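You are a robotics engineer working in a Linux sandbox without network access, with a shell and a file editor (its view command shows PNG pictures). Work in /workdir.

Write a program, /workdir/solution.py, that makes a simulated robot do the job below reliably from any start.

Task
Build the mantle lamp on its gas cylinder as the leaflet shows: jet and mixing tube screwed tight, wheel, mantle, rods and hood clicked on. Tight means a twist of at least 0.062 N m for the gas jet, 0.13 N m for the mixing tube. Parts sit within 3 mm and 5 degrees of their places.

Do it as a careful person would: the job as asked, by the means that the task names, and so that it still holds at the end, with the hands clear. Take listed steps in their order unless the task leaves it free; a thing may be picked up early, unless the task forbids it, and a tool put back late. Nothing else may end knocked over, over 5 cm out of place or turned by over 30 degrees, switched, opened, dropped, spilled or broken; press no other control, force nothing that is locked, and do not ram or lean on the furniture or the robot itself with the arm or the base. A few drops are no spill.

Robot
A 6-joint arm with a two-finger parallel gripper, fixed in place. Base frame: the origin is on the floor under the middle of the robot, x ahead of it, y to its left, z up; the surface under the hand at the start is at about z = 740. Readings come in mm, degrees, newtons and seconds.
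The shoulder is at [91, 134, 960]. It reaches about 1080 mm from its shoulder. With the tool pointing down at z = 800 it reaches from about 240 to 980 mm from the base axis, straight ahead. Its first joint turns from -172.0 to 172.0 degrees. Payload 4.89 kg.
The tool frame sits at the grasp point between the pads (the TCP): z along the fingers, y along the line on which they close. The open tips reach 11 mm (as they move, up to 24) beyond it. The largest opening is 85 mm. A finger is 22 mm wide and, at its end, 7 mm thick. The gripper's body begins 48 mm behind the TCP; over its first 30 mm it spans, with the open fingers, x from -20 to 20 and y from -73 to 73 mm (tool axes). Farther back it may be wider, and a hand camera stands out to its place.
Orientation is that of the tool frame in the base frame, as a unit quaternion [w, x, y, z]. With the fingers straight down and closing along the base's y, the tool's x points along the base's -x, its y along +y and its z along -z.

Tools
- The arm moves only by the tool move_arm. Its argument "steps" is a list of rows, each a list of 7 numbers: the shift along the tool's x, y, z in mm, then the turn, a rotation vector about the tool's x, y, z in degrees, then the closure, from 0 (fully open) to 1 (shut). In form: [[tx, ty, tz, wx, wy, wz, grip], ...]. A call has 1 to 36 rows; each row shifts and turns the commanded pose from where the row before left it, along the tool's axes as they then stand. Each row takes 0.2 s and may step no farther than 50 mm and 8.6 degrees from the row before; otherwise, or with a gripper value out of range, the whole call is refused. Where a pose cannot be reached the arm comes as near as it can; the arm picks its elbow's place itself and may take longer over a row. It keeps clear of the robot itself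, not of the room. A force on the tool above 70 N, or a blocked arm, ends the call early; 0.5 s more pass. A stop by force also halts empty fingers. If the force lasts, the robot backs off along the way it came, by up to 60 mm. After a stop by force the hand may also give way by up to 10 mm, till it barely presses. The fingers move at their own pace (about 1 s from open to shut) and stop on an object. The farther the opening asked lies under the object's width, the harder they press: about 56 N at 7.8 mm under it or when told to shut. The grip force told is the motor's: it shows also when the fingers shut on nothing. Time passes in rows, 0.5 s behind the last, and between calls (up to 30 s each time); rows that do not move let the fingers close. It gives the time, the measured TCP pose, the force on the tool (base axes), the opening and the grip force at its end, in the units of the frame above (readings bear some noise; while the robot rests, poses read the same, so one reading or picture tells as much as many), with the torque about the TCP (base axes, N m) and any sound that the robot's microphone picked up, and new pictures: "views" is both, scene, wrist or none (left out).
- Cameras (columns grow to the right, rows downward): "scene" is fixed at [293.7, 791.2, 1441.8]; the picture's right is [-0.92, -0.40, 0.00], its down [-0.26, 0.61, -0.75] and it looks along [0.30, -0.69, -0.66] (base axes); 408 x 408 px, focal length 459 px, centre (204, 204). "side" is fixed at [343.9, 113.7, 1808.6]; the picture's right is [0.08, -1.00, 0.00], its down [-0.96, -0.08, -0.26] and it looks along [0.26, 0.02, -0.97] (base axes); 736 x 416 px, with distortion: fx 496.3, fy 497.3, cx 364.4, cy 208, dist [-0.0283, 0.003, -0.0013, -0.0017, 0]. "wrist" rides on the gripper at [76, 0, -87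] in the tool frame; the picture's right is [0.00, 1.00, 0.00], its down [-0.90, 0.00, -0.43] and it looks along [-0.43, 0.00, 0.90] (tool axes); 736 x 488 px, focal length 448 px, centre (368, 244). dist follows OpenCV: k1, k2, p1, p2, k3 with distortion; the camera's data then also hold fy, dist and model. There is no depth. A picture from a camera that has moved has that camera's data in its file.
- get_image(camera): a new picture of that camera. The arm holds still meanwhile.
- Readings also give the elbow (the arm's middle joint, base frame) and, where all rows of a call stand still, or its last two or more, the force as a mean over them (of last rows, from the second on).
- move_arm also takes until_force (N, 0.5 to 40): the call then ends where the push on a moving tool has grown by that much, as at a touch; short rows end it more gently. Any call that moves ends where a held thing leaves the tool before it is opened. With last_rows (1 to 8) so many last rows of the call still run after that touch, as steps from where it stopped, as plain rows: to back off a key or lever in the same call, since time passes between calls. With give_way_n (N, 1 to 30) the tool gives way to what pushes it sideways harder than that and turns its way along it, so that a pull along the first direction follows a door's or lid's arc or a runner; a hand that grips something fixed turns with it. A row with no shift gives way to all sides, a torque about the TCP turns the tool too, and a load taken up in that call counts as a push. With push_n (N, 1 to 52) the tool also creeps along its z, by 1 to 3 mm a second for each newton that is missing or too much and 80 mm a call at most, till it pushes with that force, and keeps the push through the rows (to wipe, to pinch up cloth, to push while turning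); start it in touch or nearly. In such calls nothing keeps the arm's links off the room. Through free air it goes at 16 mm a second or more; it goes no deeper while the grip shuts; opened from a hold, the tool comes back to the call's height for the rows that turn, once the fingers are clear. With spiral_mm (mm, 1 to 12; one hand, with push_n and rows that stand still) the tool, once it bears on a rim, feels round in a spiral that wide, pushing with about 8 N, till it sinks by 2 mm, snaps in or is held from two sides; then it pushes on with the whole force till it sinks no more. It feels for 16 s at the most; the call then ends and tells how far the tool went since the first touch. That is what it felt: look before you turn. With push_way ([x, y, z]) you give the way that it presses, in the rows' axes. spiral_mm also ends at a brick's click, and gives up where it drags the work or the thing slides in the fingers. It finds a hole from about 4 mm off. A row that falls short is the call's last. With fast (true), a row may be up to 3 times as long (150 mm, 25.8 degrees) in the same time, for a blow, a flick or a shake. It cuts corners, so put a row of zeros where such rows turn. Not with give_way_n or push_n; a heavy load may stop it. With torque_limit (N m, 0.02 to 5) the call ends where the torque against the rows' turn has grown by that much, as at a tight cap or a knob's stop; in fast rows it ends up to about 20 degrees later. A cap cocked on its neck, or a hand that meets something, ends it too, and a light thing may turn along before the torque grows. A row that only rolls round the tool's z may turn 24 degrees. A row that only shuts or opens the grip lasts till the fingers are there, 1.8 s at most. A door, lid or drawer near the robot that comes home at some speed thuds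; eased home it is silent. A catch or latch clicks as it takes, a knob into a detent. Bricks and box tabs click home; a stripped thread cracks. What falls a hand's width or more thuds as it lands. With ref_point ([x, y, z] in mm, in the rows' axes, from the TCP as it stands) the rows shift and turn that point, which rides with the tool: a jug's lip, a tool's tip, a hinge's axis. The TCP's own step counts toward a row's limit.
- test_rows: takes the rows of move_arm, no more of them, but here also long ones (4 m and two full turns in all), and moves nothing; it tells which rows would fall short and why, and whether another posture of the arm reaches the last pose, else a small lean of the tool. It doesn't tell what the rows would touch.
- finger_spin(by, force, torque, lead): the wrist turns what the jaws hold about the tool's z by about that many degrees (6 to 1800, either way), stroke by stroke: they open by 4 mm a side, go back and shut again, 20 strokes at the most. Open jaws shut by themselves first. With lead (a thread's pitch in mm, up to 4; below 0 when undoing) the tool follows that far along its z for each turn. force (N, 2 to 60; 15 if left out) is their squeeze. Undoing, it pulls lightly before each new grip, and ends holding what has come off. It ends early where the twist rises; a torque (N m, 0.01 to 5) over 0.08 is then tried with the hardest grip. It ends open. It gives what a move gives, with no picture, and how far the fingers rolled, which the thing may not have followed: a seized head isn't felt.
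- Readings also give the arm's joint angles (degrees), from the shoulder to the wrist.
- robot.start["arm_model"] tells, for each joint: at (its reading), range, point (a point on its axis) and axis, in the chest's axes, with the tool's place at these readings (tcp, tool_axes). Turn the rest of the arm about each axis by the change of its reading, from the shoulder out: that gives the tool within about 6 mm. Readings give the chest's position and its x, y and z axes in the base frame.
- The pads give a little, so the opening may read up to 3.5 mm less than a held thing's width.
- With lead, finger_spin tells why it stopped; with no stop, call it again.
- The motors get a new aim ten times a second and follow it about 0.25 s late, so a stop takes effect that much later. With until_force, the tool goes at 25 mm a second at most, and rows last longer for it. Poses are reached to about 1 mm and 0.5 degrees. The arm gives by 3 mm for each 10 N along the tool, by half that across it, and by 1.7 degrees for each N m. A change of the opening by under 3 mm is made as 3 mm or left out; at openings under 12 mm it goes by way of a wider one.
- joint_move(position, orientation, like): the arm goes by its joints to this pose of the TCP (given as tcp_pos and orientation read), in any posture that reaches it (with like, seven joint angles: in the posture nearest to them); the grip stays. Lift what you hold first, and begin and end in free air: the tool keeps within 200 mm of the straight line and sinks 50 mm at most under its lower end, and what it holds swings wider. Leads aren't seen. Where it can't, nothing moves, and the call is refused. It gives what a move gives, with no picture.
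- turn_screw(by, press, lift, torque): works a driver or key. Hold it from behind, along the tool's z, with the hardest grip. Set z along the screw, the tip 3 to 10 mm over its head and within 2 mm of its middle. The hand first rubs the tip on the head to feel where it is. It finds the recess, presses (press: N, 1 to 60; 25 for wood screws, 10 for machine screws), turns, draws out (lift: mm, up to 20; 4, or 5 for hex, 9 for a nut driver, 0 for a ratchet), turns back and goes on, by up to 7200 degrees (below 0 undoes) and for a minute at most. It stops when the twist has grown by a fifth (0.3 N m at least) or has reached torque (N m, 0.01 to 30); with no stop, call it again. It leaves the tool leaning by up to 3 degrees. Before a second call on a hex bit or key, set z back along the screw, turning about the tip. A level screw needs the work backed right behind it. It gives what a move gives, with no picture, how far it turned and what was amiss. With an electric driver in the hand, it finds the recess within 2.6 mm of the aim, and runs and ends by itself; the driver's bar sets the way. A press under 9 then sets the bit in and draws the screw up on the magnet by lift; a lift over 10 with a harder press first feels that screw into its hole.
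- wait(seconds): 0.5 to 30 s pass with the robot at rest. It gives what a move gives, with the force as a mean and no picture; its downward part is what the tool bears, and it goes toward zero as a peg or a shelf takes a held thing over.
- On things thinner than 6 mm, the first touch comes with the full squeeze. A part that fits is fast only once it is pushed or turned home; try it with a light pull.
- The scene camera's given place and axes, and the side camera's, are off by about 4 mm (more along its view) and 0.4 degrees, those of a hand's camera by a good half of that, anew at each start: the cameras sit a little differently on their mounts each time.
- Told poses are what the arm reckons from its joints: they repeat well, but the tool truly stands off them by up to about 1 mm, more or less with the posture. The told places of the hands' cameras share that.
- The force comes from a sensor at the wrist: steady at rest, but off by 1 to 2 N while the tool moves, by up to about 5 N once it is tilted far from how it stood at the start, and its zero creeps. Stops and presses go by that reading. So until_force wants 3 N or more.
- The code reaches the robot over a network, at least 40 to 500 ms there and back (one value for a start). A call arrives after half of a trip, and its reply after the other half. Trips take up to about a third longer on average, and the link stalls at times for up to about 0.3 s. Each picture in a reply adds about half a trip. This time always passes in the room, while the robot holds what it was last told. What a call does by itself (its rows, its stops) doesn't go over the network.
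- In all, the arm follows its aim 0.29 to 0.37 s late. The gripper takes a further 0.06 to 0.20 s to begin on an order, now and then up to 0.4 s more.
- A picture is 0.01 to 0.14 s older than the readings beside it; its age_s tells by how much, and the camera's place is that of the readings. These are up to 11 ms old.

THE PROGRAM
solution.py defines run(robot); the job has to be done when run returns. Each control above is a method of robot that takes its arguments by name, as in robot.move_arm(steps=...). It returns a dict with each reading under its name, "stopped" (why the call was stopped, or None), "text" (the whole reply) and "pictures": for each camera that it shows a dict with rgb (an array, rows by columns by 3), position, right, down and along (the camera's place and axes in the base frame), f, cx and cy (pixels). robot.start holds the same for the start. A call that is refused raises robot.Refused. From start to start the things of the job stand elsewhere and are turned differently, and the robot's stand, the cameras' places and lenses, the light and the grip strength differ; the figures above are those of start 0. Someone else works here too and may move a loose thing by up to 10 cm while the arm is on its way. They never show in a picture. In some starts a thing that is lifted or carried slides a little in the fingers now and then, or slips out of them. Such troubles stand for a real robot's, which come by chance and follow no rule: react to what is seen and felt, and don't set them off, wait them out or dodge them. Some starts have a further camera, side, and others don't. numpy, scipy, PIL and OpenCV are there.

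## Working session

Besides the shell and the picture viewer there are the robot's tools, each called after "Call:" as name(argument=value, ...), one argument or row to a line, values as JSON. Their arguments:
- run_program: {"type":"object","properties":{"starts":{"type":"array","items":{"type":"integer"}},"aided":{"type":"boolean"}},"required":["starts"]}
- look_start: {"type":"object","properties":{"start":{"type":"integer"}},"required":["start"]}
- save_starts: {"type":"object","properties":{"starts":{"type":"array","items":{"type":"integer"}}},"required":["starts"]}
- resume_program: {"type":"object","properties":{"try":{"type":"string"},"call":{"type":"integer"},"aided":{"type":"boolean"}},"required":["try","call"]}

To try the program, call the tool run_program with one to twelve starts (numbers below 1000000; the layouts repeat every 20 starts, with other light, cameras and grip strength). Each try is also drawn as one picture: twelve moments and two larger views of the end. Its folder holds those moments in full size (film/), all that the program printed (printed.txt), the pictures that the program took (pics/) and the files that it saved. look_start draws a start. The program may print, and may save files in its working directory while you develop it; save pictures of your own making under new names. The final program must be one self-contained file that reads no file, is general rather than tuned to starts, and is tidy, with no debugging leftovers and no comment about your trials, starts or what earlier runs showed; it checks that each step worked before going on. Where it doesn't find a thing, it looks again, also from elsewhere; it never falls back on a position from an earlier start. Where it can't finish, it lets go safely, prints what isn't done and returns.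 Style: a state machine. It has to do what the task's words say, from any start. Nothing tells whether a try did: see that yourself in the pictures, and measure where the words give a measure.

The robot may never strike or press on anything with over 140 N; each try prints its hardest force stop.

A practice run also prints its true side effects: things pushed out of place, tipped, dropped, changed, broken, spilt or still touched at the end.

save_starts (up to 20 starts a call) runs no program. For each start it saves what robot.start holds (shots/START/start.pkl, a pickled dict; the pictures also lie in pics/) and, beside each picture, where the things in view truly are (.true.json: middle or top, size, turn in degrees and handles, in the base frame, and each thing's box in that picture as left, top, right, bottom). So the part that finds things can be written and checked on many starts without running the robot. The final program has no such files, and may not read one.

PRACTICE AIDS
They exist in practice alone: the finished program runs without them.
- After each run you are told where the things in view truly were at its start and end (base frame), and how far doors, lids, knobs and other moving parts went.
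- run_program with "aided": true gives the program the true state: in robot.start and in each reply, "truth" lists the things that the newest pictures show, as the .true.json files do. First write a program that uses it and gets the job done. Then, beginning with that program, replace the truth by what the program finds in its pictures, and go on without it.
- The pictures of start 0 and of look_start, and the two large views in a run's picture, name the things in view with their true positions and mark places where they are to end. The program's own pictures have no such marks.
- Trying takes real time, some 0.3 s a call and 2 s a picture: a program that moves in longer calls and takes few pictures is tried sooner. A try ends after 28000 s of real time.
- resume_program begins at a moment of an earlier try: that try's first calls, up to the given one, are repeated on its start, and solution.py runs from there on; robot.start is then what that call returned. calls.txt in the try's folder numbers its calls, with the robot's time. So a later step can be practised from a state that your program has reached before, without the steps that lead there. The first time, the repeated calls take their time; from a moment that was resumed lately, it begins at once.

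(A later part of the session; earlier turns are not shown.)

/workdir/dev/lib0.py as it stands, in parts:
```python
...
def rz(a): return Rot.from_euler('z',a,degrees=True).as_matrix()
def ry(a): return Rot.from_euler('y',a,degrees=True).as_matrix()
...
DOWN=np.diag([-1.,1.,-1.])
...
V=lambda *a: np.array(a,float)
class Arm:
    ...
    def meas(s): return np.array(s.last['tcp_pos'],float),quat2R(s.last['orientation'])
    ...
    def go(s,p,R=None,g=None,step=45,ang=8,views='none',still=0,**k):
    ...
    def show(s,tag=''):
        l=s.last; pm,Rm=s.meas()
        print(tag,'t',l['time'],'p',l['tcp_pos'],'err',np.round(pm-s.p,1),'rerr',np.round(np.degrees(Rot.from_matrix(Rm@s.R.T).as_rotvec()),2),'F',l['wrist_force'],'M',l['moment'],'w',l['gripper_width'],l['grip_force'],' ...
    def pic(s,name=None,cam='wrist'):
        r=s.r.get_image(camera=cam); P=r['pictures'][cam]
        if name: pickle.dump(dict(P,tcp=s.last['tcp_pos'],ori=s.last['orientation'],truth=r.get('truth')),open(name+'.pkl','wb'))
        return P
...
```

Call:
run_program(
  starts=[0],
  aided=true,
)

```text
start 0: the program ran to its end; ended at 121 s after 81 calls; force stops 1, the hardest at 122 N; side effects: none; picture: runs/003_start0/film.png
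truly, at the start (base frame, mm): lamp dish middle [654.0, 443.0, 758.0], turned -82.0 degrees; spacer ring middle [559.0, 209.0, 756.0], turned 46.0 degrees; air sleeve middle [620.0, 11.0, 757.0], turned -18.0 degrees; lamp glass middle [712.0, 23.0, 799.0], turned 158.0 degrees; valve wheel middle [539.0, 280.0, 765.0], turned -90.0 degrees; gas jet middle [620.0, 305.0, 756.0], turned 81.0 degrees; mixing tube middle [546.0, 142.0, 763.0], turned -161.0 degrees; lamp mantle middle [504.0, -123.0, 765.0], turned 109.0 degrees; guard rod middle [565.0, 470.0, 799.0], turned -90.0 degrees; guard rod middle [565.0, 430.0, 799.0], turned -90.0 degrees; guard rod middle [565.0, 390.0, 799.0], turned -90.0 degrees; guard rod middle [565.0, 350.0, 799.0], turned -90.0 degrees; lamp hood middle [646.0, -228.0, 767.0], turned 90.0 degrees; gas cylinder middle [689.0, 170.0, 826.0], turned -90.0 degrees; mantle lamp board middle [635.0, 170.0, 758.0], turned -90.0 degrees
truly, at the end (base frame, mm): lamp dish middle [654.0, 443.0, 758.0], turned -82.0 degrees; spacer ring middle [559.0, 209.0, 756.0], turned 46.0 degrees; air sleeve middle [620.0, 11.0, 757.0], turned -18.0 degrees; lamp glass middle [712.0, 23.0, 799.0], turned 158.0 degrees; valve wheel middle [539.0, 280.0, 765.0], turned -90.0 degrees; gas jet middle [620.0, 305.0, 756.0], turned 81.0 degrees; mixing tube middle [546.0, 142.0, 763.0], turned -161.0 degrees; lamp mantle middle [504.0, -123.0, 765.0], turned 109.0 degrees; guard rod middle [565.0, 470.0, 799.0], turned -90.0 degrees; guard rod middle [565.0, 430.0, 799.0], turned -90.0 degrees; guard rod middle [565.0, 390.0, 799.0], turned -90.0 degrees; guard rod middle [565.0, 350.0, 799.0], turned -90.0 degrees; lamp hood middle [646.0, -228.0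, 767.0], turned 90.0 degrees; gas cylinder middle [689.0, 170.0, 826.0], turned -90.0 degrees; mantle lamp board middle [635.0, 170.0, 758.0], turned -90.0 degrees; mantle lamp leaflet middle [987.0, 57.0, 873.0], turned -88.0 degrees
1, 852.7] err [-0.6 -0.7 -0.3] rerr [ 0.11 -0.1  -0.08] F [0.5, 0.9, 0.5] M [-0.14, 0.06, 0.04] w 85.1 0.0 q [20.0, 31.2, 0.0, 91.5, 108.0, 92.5, 170.3] None
tube0 t 57.3 p [553.7, 141.1, 820.1] err [ 0.3 -0.9 -0.4] rerr [-0.11  0.23  0.34] F [0.2, 0.5, 0.4] M [-0.07, 0.03, 0.02] w 85.1 0.1 q [0.9, 19.5, 0.0, 120.0, 139.4, 90.1, 0.6] None
STOP stopped in row 5: the force on the tool passed its limit at 122 N (the readings are from after the stop); the commanded pose is now the measured one
tube1 t 64.0 p [555.3, 165.2, 843.5] err [0. 0. 0.] rerr [0. 0. 0.] F [0.2, 1.8, -0.3] M [-0.26, 0.05, 0.04] w 85.1 0.0 q [13.3, 25.4, 0.0, 105.5, 116.7, 111.1, 125.8] stopped in row 5: the force on the tool passed its limit at 122 N (the readings are from after the stop); the commanded pose is now the measured one
tube2 t 72.6 p [537.1, 118.5, 824.7] err [-0.2  0.3  0. ] rerr [-0.19  0.52 -0.25] F [-0.3, -0.5, 0.1] M [0.08, -0.05, -0.02] w 85.1 0.0 q [-14.6, 15.1, 0.0, 132.0, 149.2, 65.4, -83.9] None
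block0 t 78.6 p [562.3, 20.0, 817.3] err [-0.1  0.  -0.2] rerr [0.   0.34 0.  ] F [0.1, 0.6, 0.3] M [-0.08, 0.01, 0.01] w 85.1 0.1 q [-13.1, 18.8, 0.0, 121.7, 140.1, 90.1, -13.1] None
sleeve0 t 83.1 p [626.6, 10.6, 814.2] err [-0.8 -0.4 -0.3] rerr [0.   0.34 0.  ] F [-0.3, 0.2, 0.5] M [-0.02, -0.04, 0.01] w 85.1 0.0 q [-12.5, 25.8, 0.0, 111.1, 136.4, 90.1, -12.5] None
mantle0 t 88.1 p [510.6, -122.8, 822.2] err [-0.8  0.2 -0.3] rerr [0.   0.46 0.  ] F [0.0, 0.4, 0.5] M [-0.07, 0.0, 0.02] w 85.1 0.1 q [-31.8, 14.3, 0.0, 127.2, 141.2, 90.2, -31.8] None
mantle1 t 93.2 p [469.9, -135.2, 821.4] err [-0.6 -0.   0.1] rerr [-0.01  0.26 -0.18] F [0.6, -0.5, -0.5] M [0.09, 0.03, 0.05] w 85.1 0.1 q [-56.7, 11.4, 0.0, 150.2, 170.6, 56.2, -73.9] None
hood0 t 98.2 p [639.5, -227.7, 850.3] err [-1.   0.3 -1.3] rerr [0.   0.34 0.23] F [-0.7, 0.5, 0.3] M [-0.07, -0.09, 0.0] w 85.1 0.0 q [-33.8, 28.2, 0.0, 99.9, 127.8, 90.2, -34.0] None
hood1 t 104.6 p [645.3, -326.1, 823.6] err [-0.7 -0.7 -1.2] rerr [ 0.01  0.43 -0.16] F [-1.2, -0.3, -0.7] M [0.16, -0.15, -0.15] w 85.1 0.0 q [-51.0, 53.0, 0.0, 62.5, 72.5, 61.3, -152.2] None
rods0 t 113.6 p [473.2, 409.8, 866.4] err [ 0.2 -0.2  0.3] rerr [0.11 0.33 0.04] F [1.0, -0.5, -1.0] M [0.08, 0.01, 0.04] w 85.1 0.1 q [42.9, 28.8, 0.0, 125.3, 190.0, 118.5, 33.6] None
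glass0 t 119.2 p [649.1, 23.0, 903.4] err [-0.4  0.  -1.4] rerr [ 0.13  0.55 -0.09] F [0.7, 0.0, -0.1] M [0.02, 0.09, 0.01] w 85.1 0.0 q [-12.7, 15.4, 0.0, 118.3, 152.7, 85.7, -11.9] None
```

```bash
cd /workdir; cat > dev/mont.py <<'E'
import pickle,numpy as np,sys
from PIL import Image,ImageDraw
def mont(files,out,cols=3,crop=None,sc=2,flip=False,gain=1):
    ims=[]
    for f in files:
        if f.endswith('.pkl'): im=pickle.load(open(f,'rb'))['rgb']
        else: im=np.array(Image.open(f).convert('RGB'))
        if crop: im=im[crop[1]:crop[3],crop[0]:crop[2]]
        if flip: im=im[::-1,::-1]
        im=np.clip(im*float(gain),0,255).astype(np.uint8)
        m=Image.fromarray(im); m=m.resize((int(m.width*sc),int(m.height*sc)),Image.LANCZOS)
        ImageDraw.Draw(m).text((3,3),'/'.join(f.split('/')[-2:]),fill=(255,255,0)); ims.append(m)
    w=max(i.width for i in ims);h=max(i.height for i in ims)
    W=Image.new('RGB',(w*cols,h*((len(ims)+cols-1)//cols)))
    for i,m in enumerate(ims): W.paste(m,(w*(i%cols),h*(i//cols)))
    W.save(out)
E
cd dev; python3 -c "
from mont import *
d='../runs/003_start0/'
mont([d+n+'.pkl' for n in 'cyl0 cyl1 cyl2 cyl3'.split()],'../view/a.png',2,(190,60,550,380),2,True)
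mont([d+n+'.pkl' for n in 'dish0 dish1 hood0 hood1'.split()],'../view/b.png',2,(190,70,550,410),2,True)
mont([d+n+'.pkl' for n in 'jet0 wheel0 wheel1 tube0 tube1 tube2 block0 sleeve0 mantle0 mantle1'.split()],'../view/c.png',4,(278,154,458,334),2,True)
mont([d+n+'.pkl' for n in 'rods0 glass0'.split()],'../view/d.png',2,None,1,True)
"
```

```text
(no output)
```

View /workdir/view/a.png

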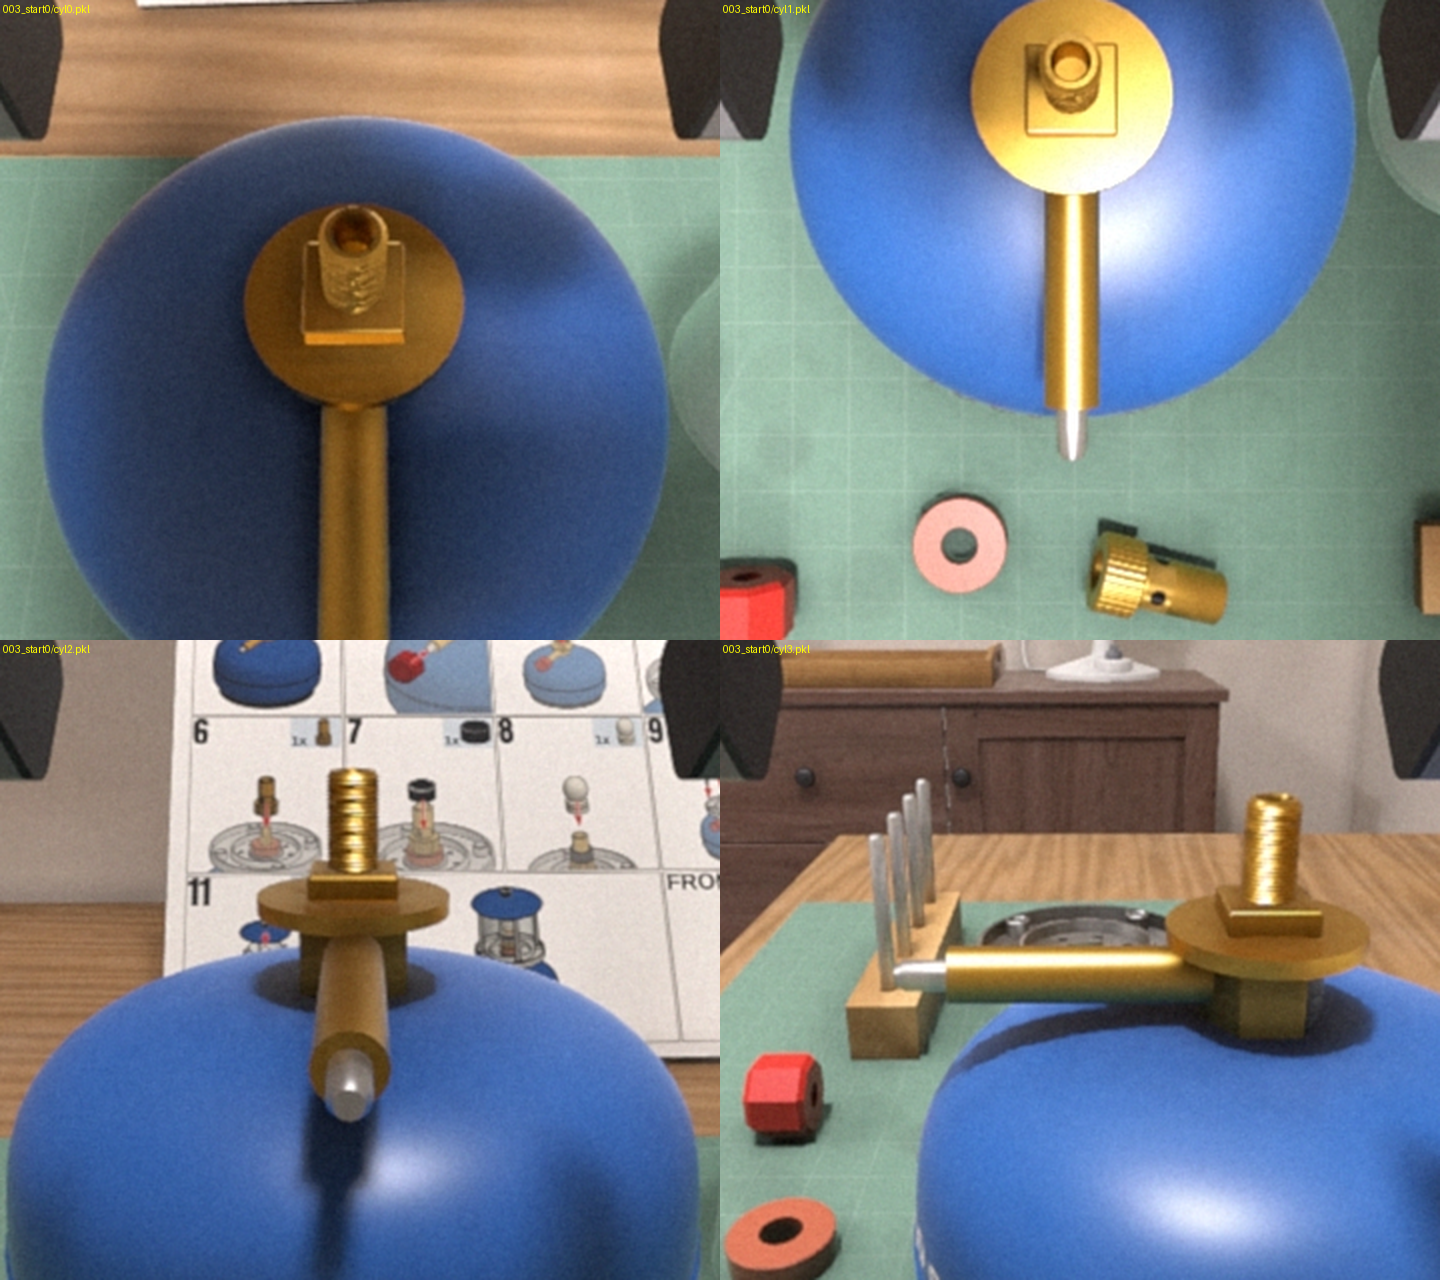

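View /workdir/view/b.png

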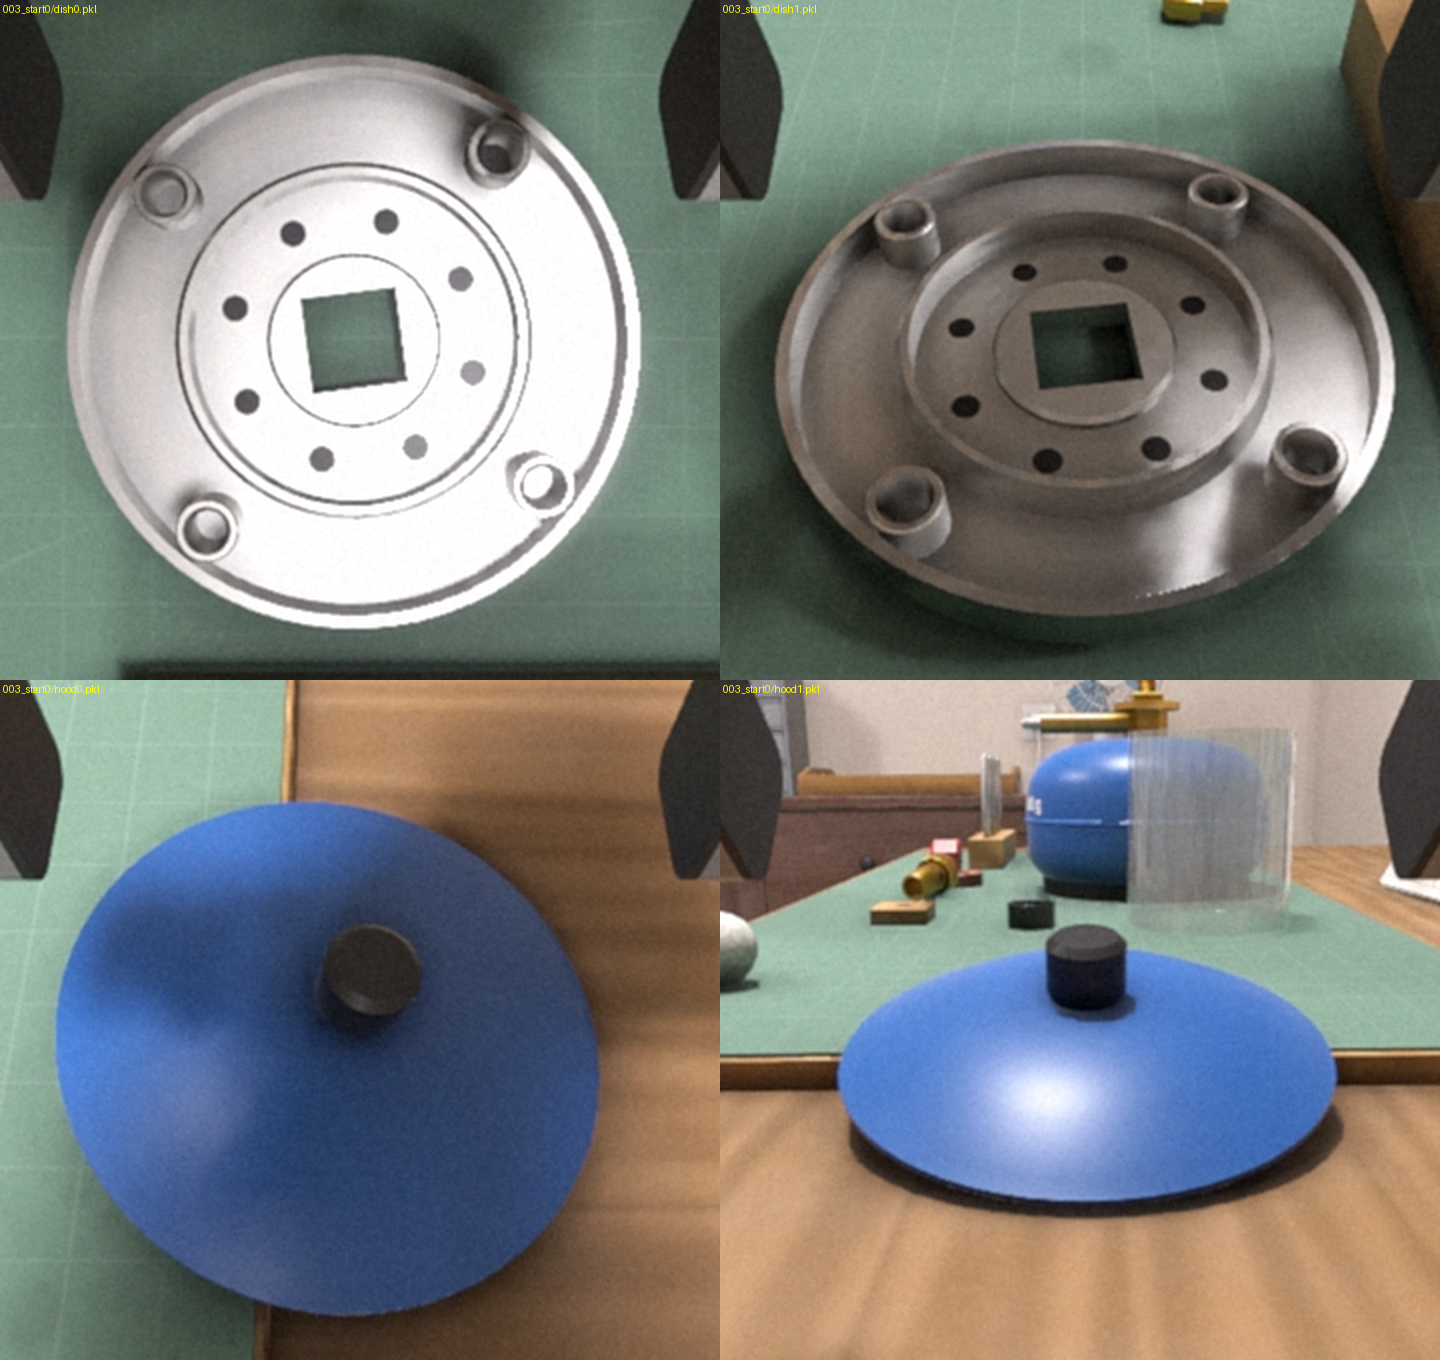

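View /workdir/view/c.png

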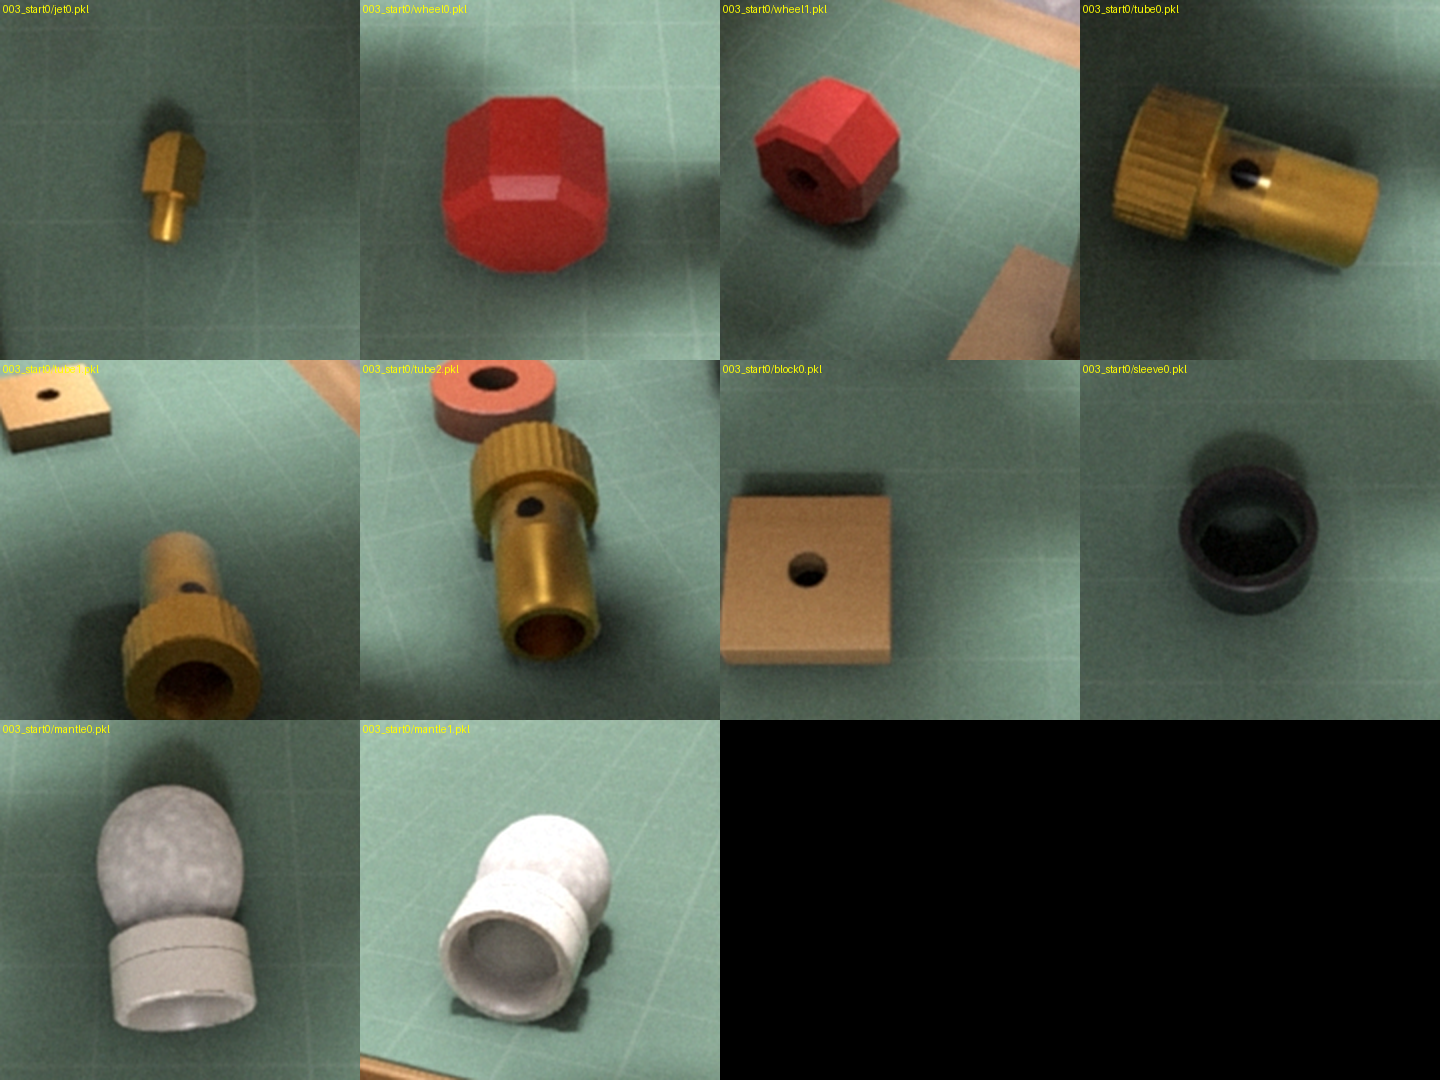

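View /workdir/view/d.png

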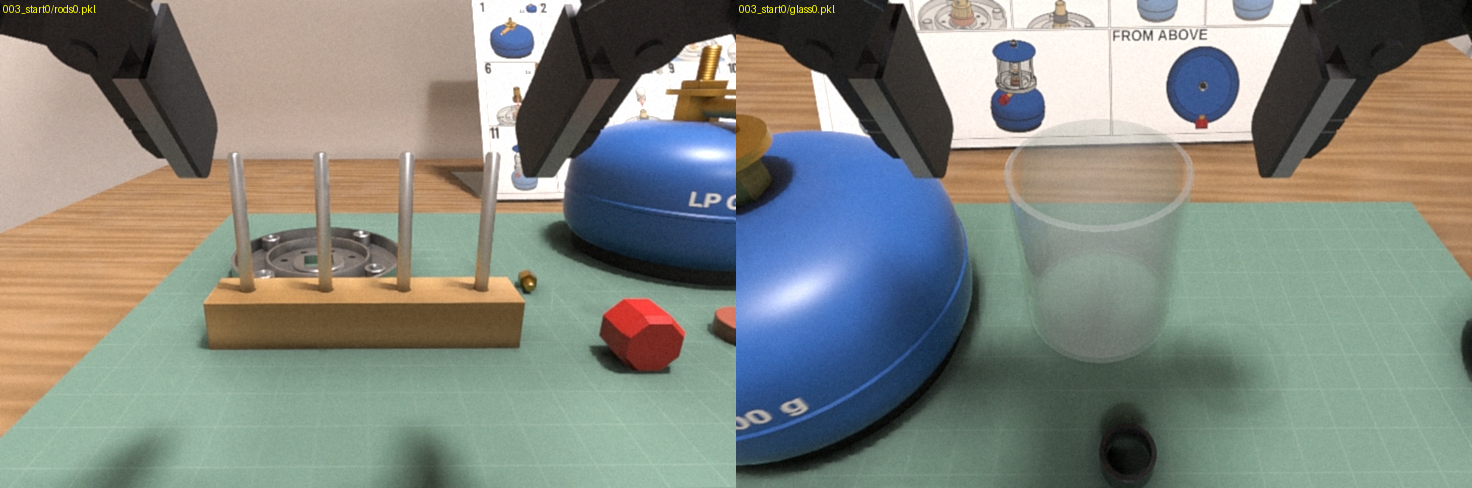

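```bash
cd /workdir/dev; cat > e3.py <<'E'
def run(robot):
    a=Arm(robot)
    a.go([540,-50,900],DOWN,still=2); a.show()
    for i in range(3):
        pm,Rm=a.meas()
        d=V(540,-50,900)-pm; dR=DOWN@Rm.T
        a.go(a.p+d,dR@a.R,still=1); a.show('corr')
    for g in (0,0.18,0.4,0.6,0.7,0.85,1.0):
        a.go([540,-50,790],DOWN,g=g,still=5); a.show(f'g{g}'); a.pic(f'g{g}')
        a.go([540,-50,755],step=5,until_force=4); 
        w=robot.wait(seconds=0.5); print('  touch',a.last['tcp_pos'],a.last['wrist_force'],w['tcp_pos'],w['wrist_force'])
    print(a.last['text'])
    a.go([540,-50,1000],g=0)
    a.go([420,480,1080],DOWN)
    for yaw in (-24,66,-114):
        a.go([420,480,1080],rz(yaw)@ry(0)@DOWN,still=2); a.show(); a.pic(f'hand{yaw}','scene')
    # tool across the line of sight
    al=V(0.2972,-0.6876,-0.6625); dn=V(-0.2629,0.6081,-0.7491); rt=V(-0.9179,-0.3968,0)
    c=V(293.7,791.2,1441.8)+al*480+dn*90
    for i,R in enumerate([np.c_[rt,np.cross(dn,rt),dn],np.c_[-al,np.cross(dn,-al),dn]]):
        a.go(c,R,still=2); a.show(); a.pic(f'side{i}','scene')
    a.go(c,g=0.7,still=5); a.pic('side2','scene')
    print(robot.test_rows(steps=[[0,0,0,0,0,0,0],[0,0,-900,0,0,0,0]]))
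E
cat lib0.py e3.py > ../solution.py
```

```text
(no output)
```

Call:
run_program(
  starts=[0],
)

```text
start 0: the program ran to its end; ended at 69 s after 47 calls; force stops 0; side effects: none; picture: runs/004_start0/film.png
truly, at the start (base frame, mm): lamp dish middle [654.0, 443.0, 758.0], turned -82.0 degrees; spacer ring middle [559.0, 209.0, 756.0], turned 46.0 degrees; air sleeve middle [620.0, 11.0, 757.0], turned -18.0 degrees; lamp glass middle [712.0, 23.0, 799.0], turned 158.0 degrees; valve wheel middle [539.0, 280.0, 765.0], turned -90.0 degrees; gas jet middle [620.0, 305.0, 756.0], turned 81.0 degrees; mixing tube middle [546.0, 142.0, 763.0], turned -161.0 degrees; lamp mantle middle [504.0, -123.0, 765.0], turned 109.0 degrees; guard rod middle [565.0, 470.0, 799.0], turned -90.0 degrees; guard rod middle [565.0, 430.0, 799.0], turned -90.0 degrees; guard rod middle [565.0, 390.0, 799.0], turned -90.0 degrees; guard rod middle [565.0, 350.0, 799.0], turned -90.0 degrees; lamp hood middle [646.0, -228.0, 767.0], turned 90.0 degrees; gas cylinder middle [689.0, 170.0, 826.0], turned -90.0 degrees; mantle lamp board middle [635.0, 170.0, 758.0], turned -90.0 degrees
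truly, at the end (base frame, mm): lamp dish middle [654.0, 443.0, 758.0], turned -82.0 degrees; spacer ring middle [559.0, 209.0, 756.0], turned 46.0 degrees; lamp glass middle [712.0, 23.0, 799.0], turned 158.0 degrees; valve wheel middle [539.0, 280.0, 765.0], turned -90.0 degrees; gas jet middle [620.0, 305.0, 756.0], turned 81.0 degrees; mixing tube middle [546.0, 142.0, 763.0], turned -161.0 degrees; lamp mantle middle [504.0, -123.0, 765.0], turned 109.0 degrees; guard rod middle [565.0, 470.0, 799.0], turned -90.0 degrees; guard rod middle [565.0, 430.0, 799.0], turned -90.0 degrees; guard rod middle [565.0, 390.0, 799.0], turned -90.0 degrees; guard rod middle [565.0, 350.0, 799.0], turned -90.0 degrees; lamp hood middle [646.0, -228.0, 767.0], turned 90.0 degrees
OP stopped in row 5: the force on the tool changed by as much as was asked; the commanded pose now lies on the row's line, as far along as the tool got
  touch [540.4, -50.3, 775.2] [-0.5, 0.6, 1.5] [540.4, -50.3, 775.2] [-0.3, 0.3, 0.4]
g1.0 t 36.6 p [540.1, -49.1, 789.3] err [ 0.1  0.9 -0.7] rerr [-0.46 -0.23  0.  ] F [0.0, 0.0, -0.5] M [0.0, 0.02, -0.02] w 0.0 41.4 q [-21.8, 20.3, 0.0, 126.4, 147.0, 90.3, -21.9] None
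STOP stopped in row 5: the force on the tool changed by as much as was asked; the commanded pose now lies on the row's line, as far along as the tool got
  touch [539.7, -49.3, 774.6] [0.0, 0.2, 1.6] [539.8, -49.3, 774.6] [-0.3, 0.0, 0.5]
time: 38.4
tcp_pos: [539.7, -49.3, 774.6]
orientation: [0.001, 0.0, 1.0, -0.003]
wrist_force: [0.0, 0.2, 1.6]
moment: [-0.01, 0.06, 0.02]
gripper_width: 0.0
grip_force: 41.3
joint angles: [-21.9, 22.4, 0.0, 126.8, 149.4, 90.3, -21.9]
elbow: [213.1, -53.9, 1353.0]
joints allow a turn about the tool's z of: [190.0, -150.0]
chest position: [-0.0, -0.0, 959.9]
chest axes: [[1.0, 0.0, 0.0], [0.0, 1.0, 0.0], [0.0, 0.0, 1.0]]
stopped in row 5: the force on the tool changed by as much as was asked; the commanded pose now lies on the row's line, as far along as the tool got
 t 48.5 p [418.8, 478.4, 1081.7] err [-1.2 -1.6  1.7] rerr [0.14 0.09 0.35] F [0.5, 0.3, -0.4] M [-0.05, 0.07, 0.0] w 85.1 0.0 q [40.1, 12.8, 0.0, 84.6, 97.4, 89.8, 63.7] None
 t 52.0 p [418.6, 478.4, 1081.7] err [-1.4 -1.6  1.7] rerr [-0.03  0.25  0.08] F [0.1, 0.3, 0.0] M [-0.03, 0.01, 0.0] w 85.1 0.1 q [40.1, 12.9, 0.0, 84.5, 97.1, 89.8, -26.0] None
 t 57.8 p [418.6, 478.6, 1081.8] err [-1.4 -1.4  1.8] rerr [0.1  0.06 0.17] F [0.2, 0.2, 0.1] M [-0.02, 0.03, 0.0] w 85.1 0.1 q [40.2, 12.7, 0.0, 84.7, 97.6, 89.9, 153.9] None
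 t 62.6 p [411.2, 515.2, 1058.3] err [-1.5 -0.7  1.9] rerr [0.2  0.31 0.04] F [-0.8, -0.5, -0.5] M [0.16, -0.1, -0.12] w 85.1 0.1 q [27.5, 10.1, 0.0, 101.7, 115.2, 48.3, 5.4] None
 t 66.2 p [411.1, 515.2, 1057.9] err [-1.6 -0.7  1.5] rerr [ 0.31 -0.05 -0.04] F [-1.2, 0.0, -0.4] M [0.09, -0.14, -0.14] w 85.1 0.1 q [27.5, 10.0, 0.0, 101.9, 115.7, 48.4, 95.5] None
{'stopped': None, 'text': 'would fall short: row 2 (row 2: joint 3 at its end (1 is at the shoulder); short by 408.0 mm and 0.0 degrees; no clear posture reaches the last pose from here)', 'would fall short': 'row 2 (row 2: joint 3 at its end (1 is at the shoulder); short by 408.0 mm and 0.0 degrees; no clear posture reaches the last pose from here)', 'pictures': {}}
```

```bash
cd /workdir; cut -c1-210 runs/004_start0/printed.txt | head -40; cd dev; python3 -c "
from mont import *
d='../runs/004_start0/'
mont([d+n+'.pkl' for n in 'side0 side1 side2 hand-24'.split()],'../view/a.png',2,(40,0,368,340),2.2,False,1.4)
mont([d+n+'.pkl' for n in 'g0 g0.4 g0.7 g1.0'.split()],'../view/b.png',2,None,0.8,False,1.4)
"
```

```text
 t 1.9 p [539.6, -50.4, 900.5] err [-0.4 -0.4  0.5] rerr [0.11 0.   0.11] F [0.0, 0.1, 0.4] M [-0.03, 0.0, 0.0] w 85.1 0.2 q [-22.2, 7.1, 0.0, 120.4, 127.5, 89.9, -22.3] None
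corr t 3.0 p [540.6, -50.0, 899.7] err [ 0.2 -0.4  0.2] rerr [0.23 0.   0.23] F [-0.3, -0.3, 0.4] M [0.04, -0.05, 0.01] w 85.1 0.0 q [-22.1, 7.3, 0.0, 120.4, 127.7, 89.9, -22.2] None
corr t 4.1 p [539.4, -50.4, 899.6] err [-0.4 -0.8 -0.2] rerr [-0.12 -0.23 -0.23] F [0.0, -0.1, -0.1] M [0.01, 0.01, 0.01] w 85.1 0.0 q [-22.0, 7.1, 0.0, 120.7, 128.2, 90.3, -21.6] None
corr t 5.2 p [540.4, -50.0, 900.2] err [ 0.  -0.8  0. ] rerr [ 0.   -0.23 -0.12] F [-0.2, 0.2, -0.4] M [-0.03, -0.03, -0.01] w 85.1 0.1 q [-22.1, 7.2, 0.0, 120.4, 127.6, 89.9, -22.2] None
g0 t 7.5 p [539.8, -50.5, 790.0] err [-0.2 -0.5  0. ] rerr [0.11 0.   0.11] F [0.0, 0.5, 0.4] M [-0.08, 0.01, 0.01] w 85.1 0.1 q [-22.2, 20.2, 0.0, 126.2, 146.4, 89.9, -22.3] None
STOP stopped in row 7: the force on the tool changed by as much as was asked; the commanded pose now lies on the row's line, as far along as the tool got
  touch [539.8, -50.4, 761.9] [-0.2, 0.6, 1.5] [539.9, -50.5, 761.9] [0.3, 0.1, 0.7]
g0.18 t 12.7 p [540.0, -50.0, 789.9] err [ 0.   0.  -0.1] rerr [0.11 0.   0.11] F [0.0, 0.0, -0.7] M [-0.01, 0.01, 0.0] w 70.3 0.1 q [-22.1, 20.3, 0.0, 126.2, 146.5, 89.9, -22.2] None
STOP stopped in row 7: the force on the tool changed by as much as was asked; the commanded pose now lies on the row's line, as far along as the tool got
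  touch [539.8, -49.7, 767.1] [0.0, -0.1, 1.3] [539.8, -49.7, 767.1] [0.2, 0.3, 0.6]
g0.4 t 17.7 p [540.2, -50.4, 789.6] err [ 0.2 -0.4 -0.4] rerr [-0.34 -0.23 -0.57] F [0.1, 0.2, -0.6] M [-0.04, 0.0, 0.01] w 51.1 0.0 q [-22.0, 20.3, 0.0, 126.3, 147.0, 90.3, -21.5] None
STOP stopped in row 6: the force on the tool changed by as much as was asked; the commanded pose now lies on the row's line, as far along as the tool got
  touch [540.1, -50.5, 771.5] [0.1, -0.3, 1.9] [540.1, -50.4, 771.6] [0.2, -0.4, 1.2]
g0.6 t 22.5 p [540.0, -49.6, 790.5] err [0.  0.4 0.5] rerr [0.11 0.   0.  ] F [0.0, 0.5, -0.6] M [-0.08, 0.01, -0.01] w 34.4 0.1 q [-22.1, 20.2, 0.0, 126.2, 146.3, 89.9, -22.1] None
STOP stopped in row 6: the force on the tool changed by as much as was asked; the commanded pose now lies on the row's line, as far along as the tool got
  touch [540.0, -50.0, 774.0] [-0.4, 0.3, 1.7] [540.1, -50.0, 774.0] [0.0, 0.2, 0.0]
g0.7 t 27.3 p [540.2, -49.9, 789.7] err [ 0.2  0.1 -0.3] rerr [0.11 0.   0.  ] F [0.0, 0.6, -0.5] M [-0.1, 0.0, 0.0] w 25.2 0.1 q [-22.1, 20.3, 0.0, 126.2, 146.4, 89.9, -22.1] None
STOP stopped in row 5: the force on the tool changed by as much as was asked; the commanded pose now lies on the row's line, as far along as the tool got
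  touch [540.1, -49.9, 774.9] [0.1, -0.1, 0.5] [540.1, -49.9, 774.9] [-0.1, 0.5, 0.1]
g0.85 t 32.0 p [540.4, -50.1, 789.6] err [ 0.4 -0.1 -0.4] rerr [0.11 0.   0.  ] F [0.4, 0.0, -0.7] M [0.01, 0.06, -0.01] w 12.6 0.1 q [-22.1, 20.3, 0.0, 126.1, 146.4, 89.9, -22.1] None
STOP stopped in row 5: the force on the tool changed by as much as was asked; the commanded pose now lies on the row's line, as far along as the tool got
  touch [540.4, -50.3, 775.2] [-0.5, 0.6, 1.5] [540.4, -50.3, 775.2] [-0.3, 0.3, 0.4]
g1.0 t 36.6 p [540.1, -49.1, 789.3] err [ 0.1  0.9 -0.7] rerr [-0.46 -0.23  0.  ] F [0.0, 0.0, -0.5] M [0.0, 0.02, -0.02] w 0.0 41.4 q [-21.8, 20.3, 0.0, 126.4, 147.0, 90.3, -21.9] None
STOP stopped in row 5: the force on the tool changed by as much as was asked; the commanded pose now lies on the row's line, as far along as the tool got
  touch [539.7, -49.3, 774.6] [0.0, 0.2, 1.6] [539.8, -49.3, 774.6] [-0.3, 0.0, 0.5]
time: 38.4
tcp_pos: [539.7, -49.3, 774.6]
orientation: [0.001, 0.0, 1.0, -0.003]
wrist_force: [0.0, 0.2, 1.6]
moment: [-0.01, 0.06, 0.02]
gripper_width: 0.0
grip_force: 41.3
joint angles: [-21.9, 22.4, 0.0, 126.8, 149.4, 90.3, -21.9]
elbow: [213.1, -53.9, 1353.0]
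joints allow a turn about the tool's z of: [190.0, -150.0]
chest position: [-0.0, -0.0, 959.9]
chest axes: [[1.0, 0.0, 0.0], [0.0, 1.0, 0.0], [0.0, 0.0, 1.0]]
stopped in row 5: the force on the tool changed by as much as was asked; the commanded pose now lies on the row's line, as far along as the tool got
 t 48.5 p [418.8, 478.4, 1081.7] err [-1.2 -1.6  1.7] rerr [0.14 0.09 0.35] F [0.5, 0.3, -0.4] M [-0.05, 0.07, 0.0] w 85.1 0.0 q [40.1, 12.8, 0.0, 84.6, 97.4, 89.8, 63.7] None
 t 52.0 p [418.6, 478.4, 1081.7] err [-1.4 -1.6  1.7] rerr [-0.03  0.25  0.08] F [0.1, 0.3, 0.0] M [-0.03, 0.01, 0.0] w 85.1 0.1 q [40.1, 12.9, 0.0, 84.5, 97.1, 89.8, -26.0] None
```

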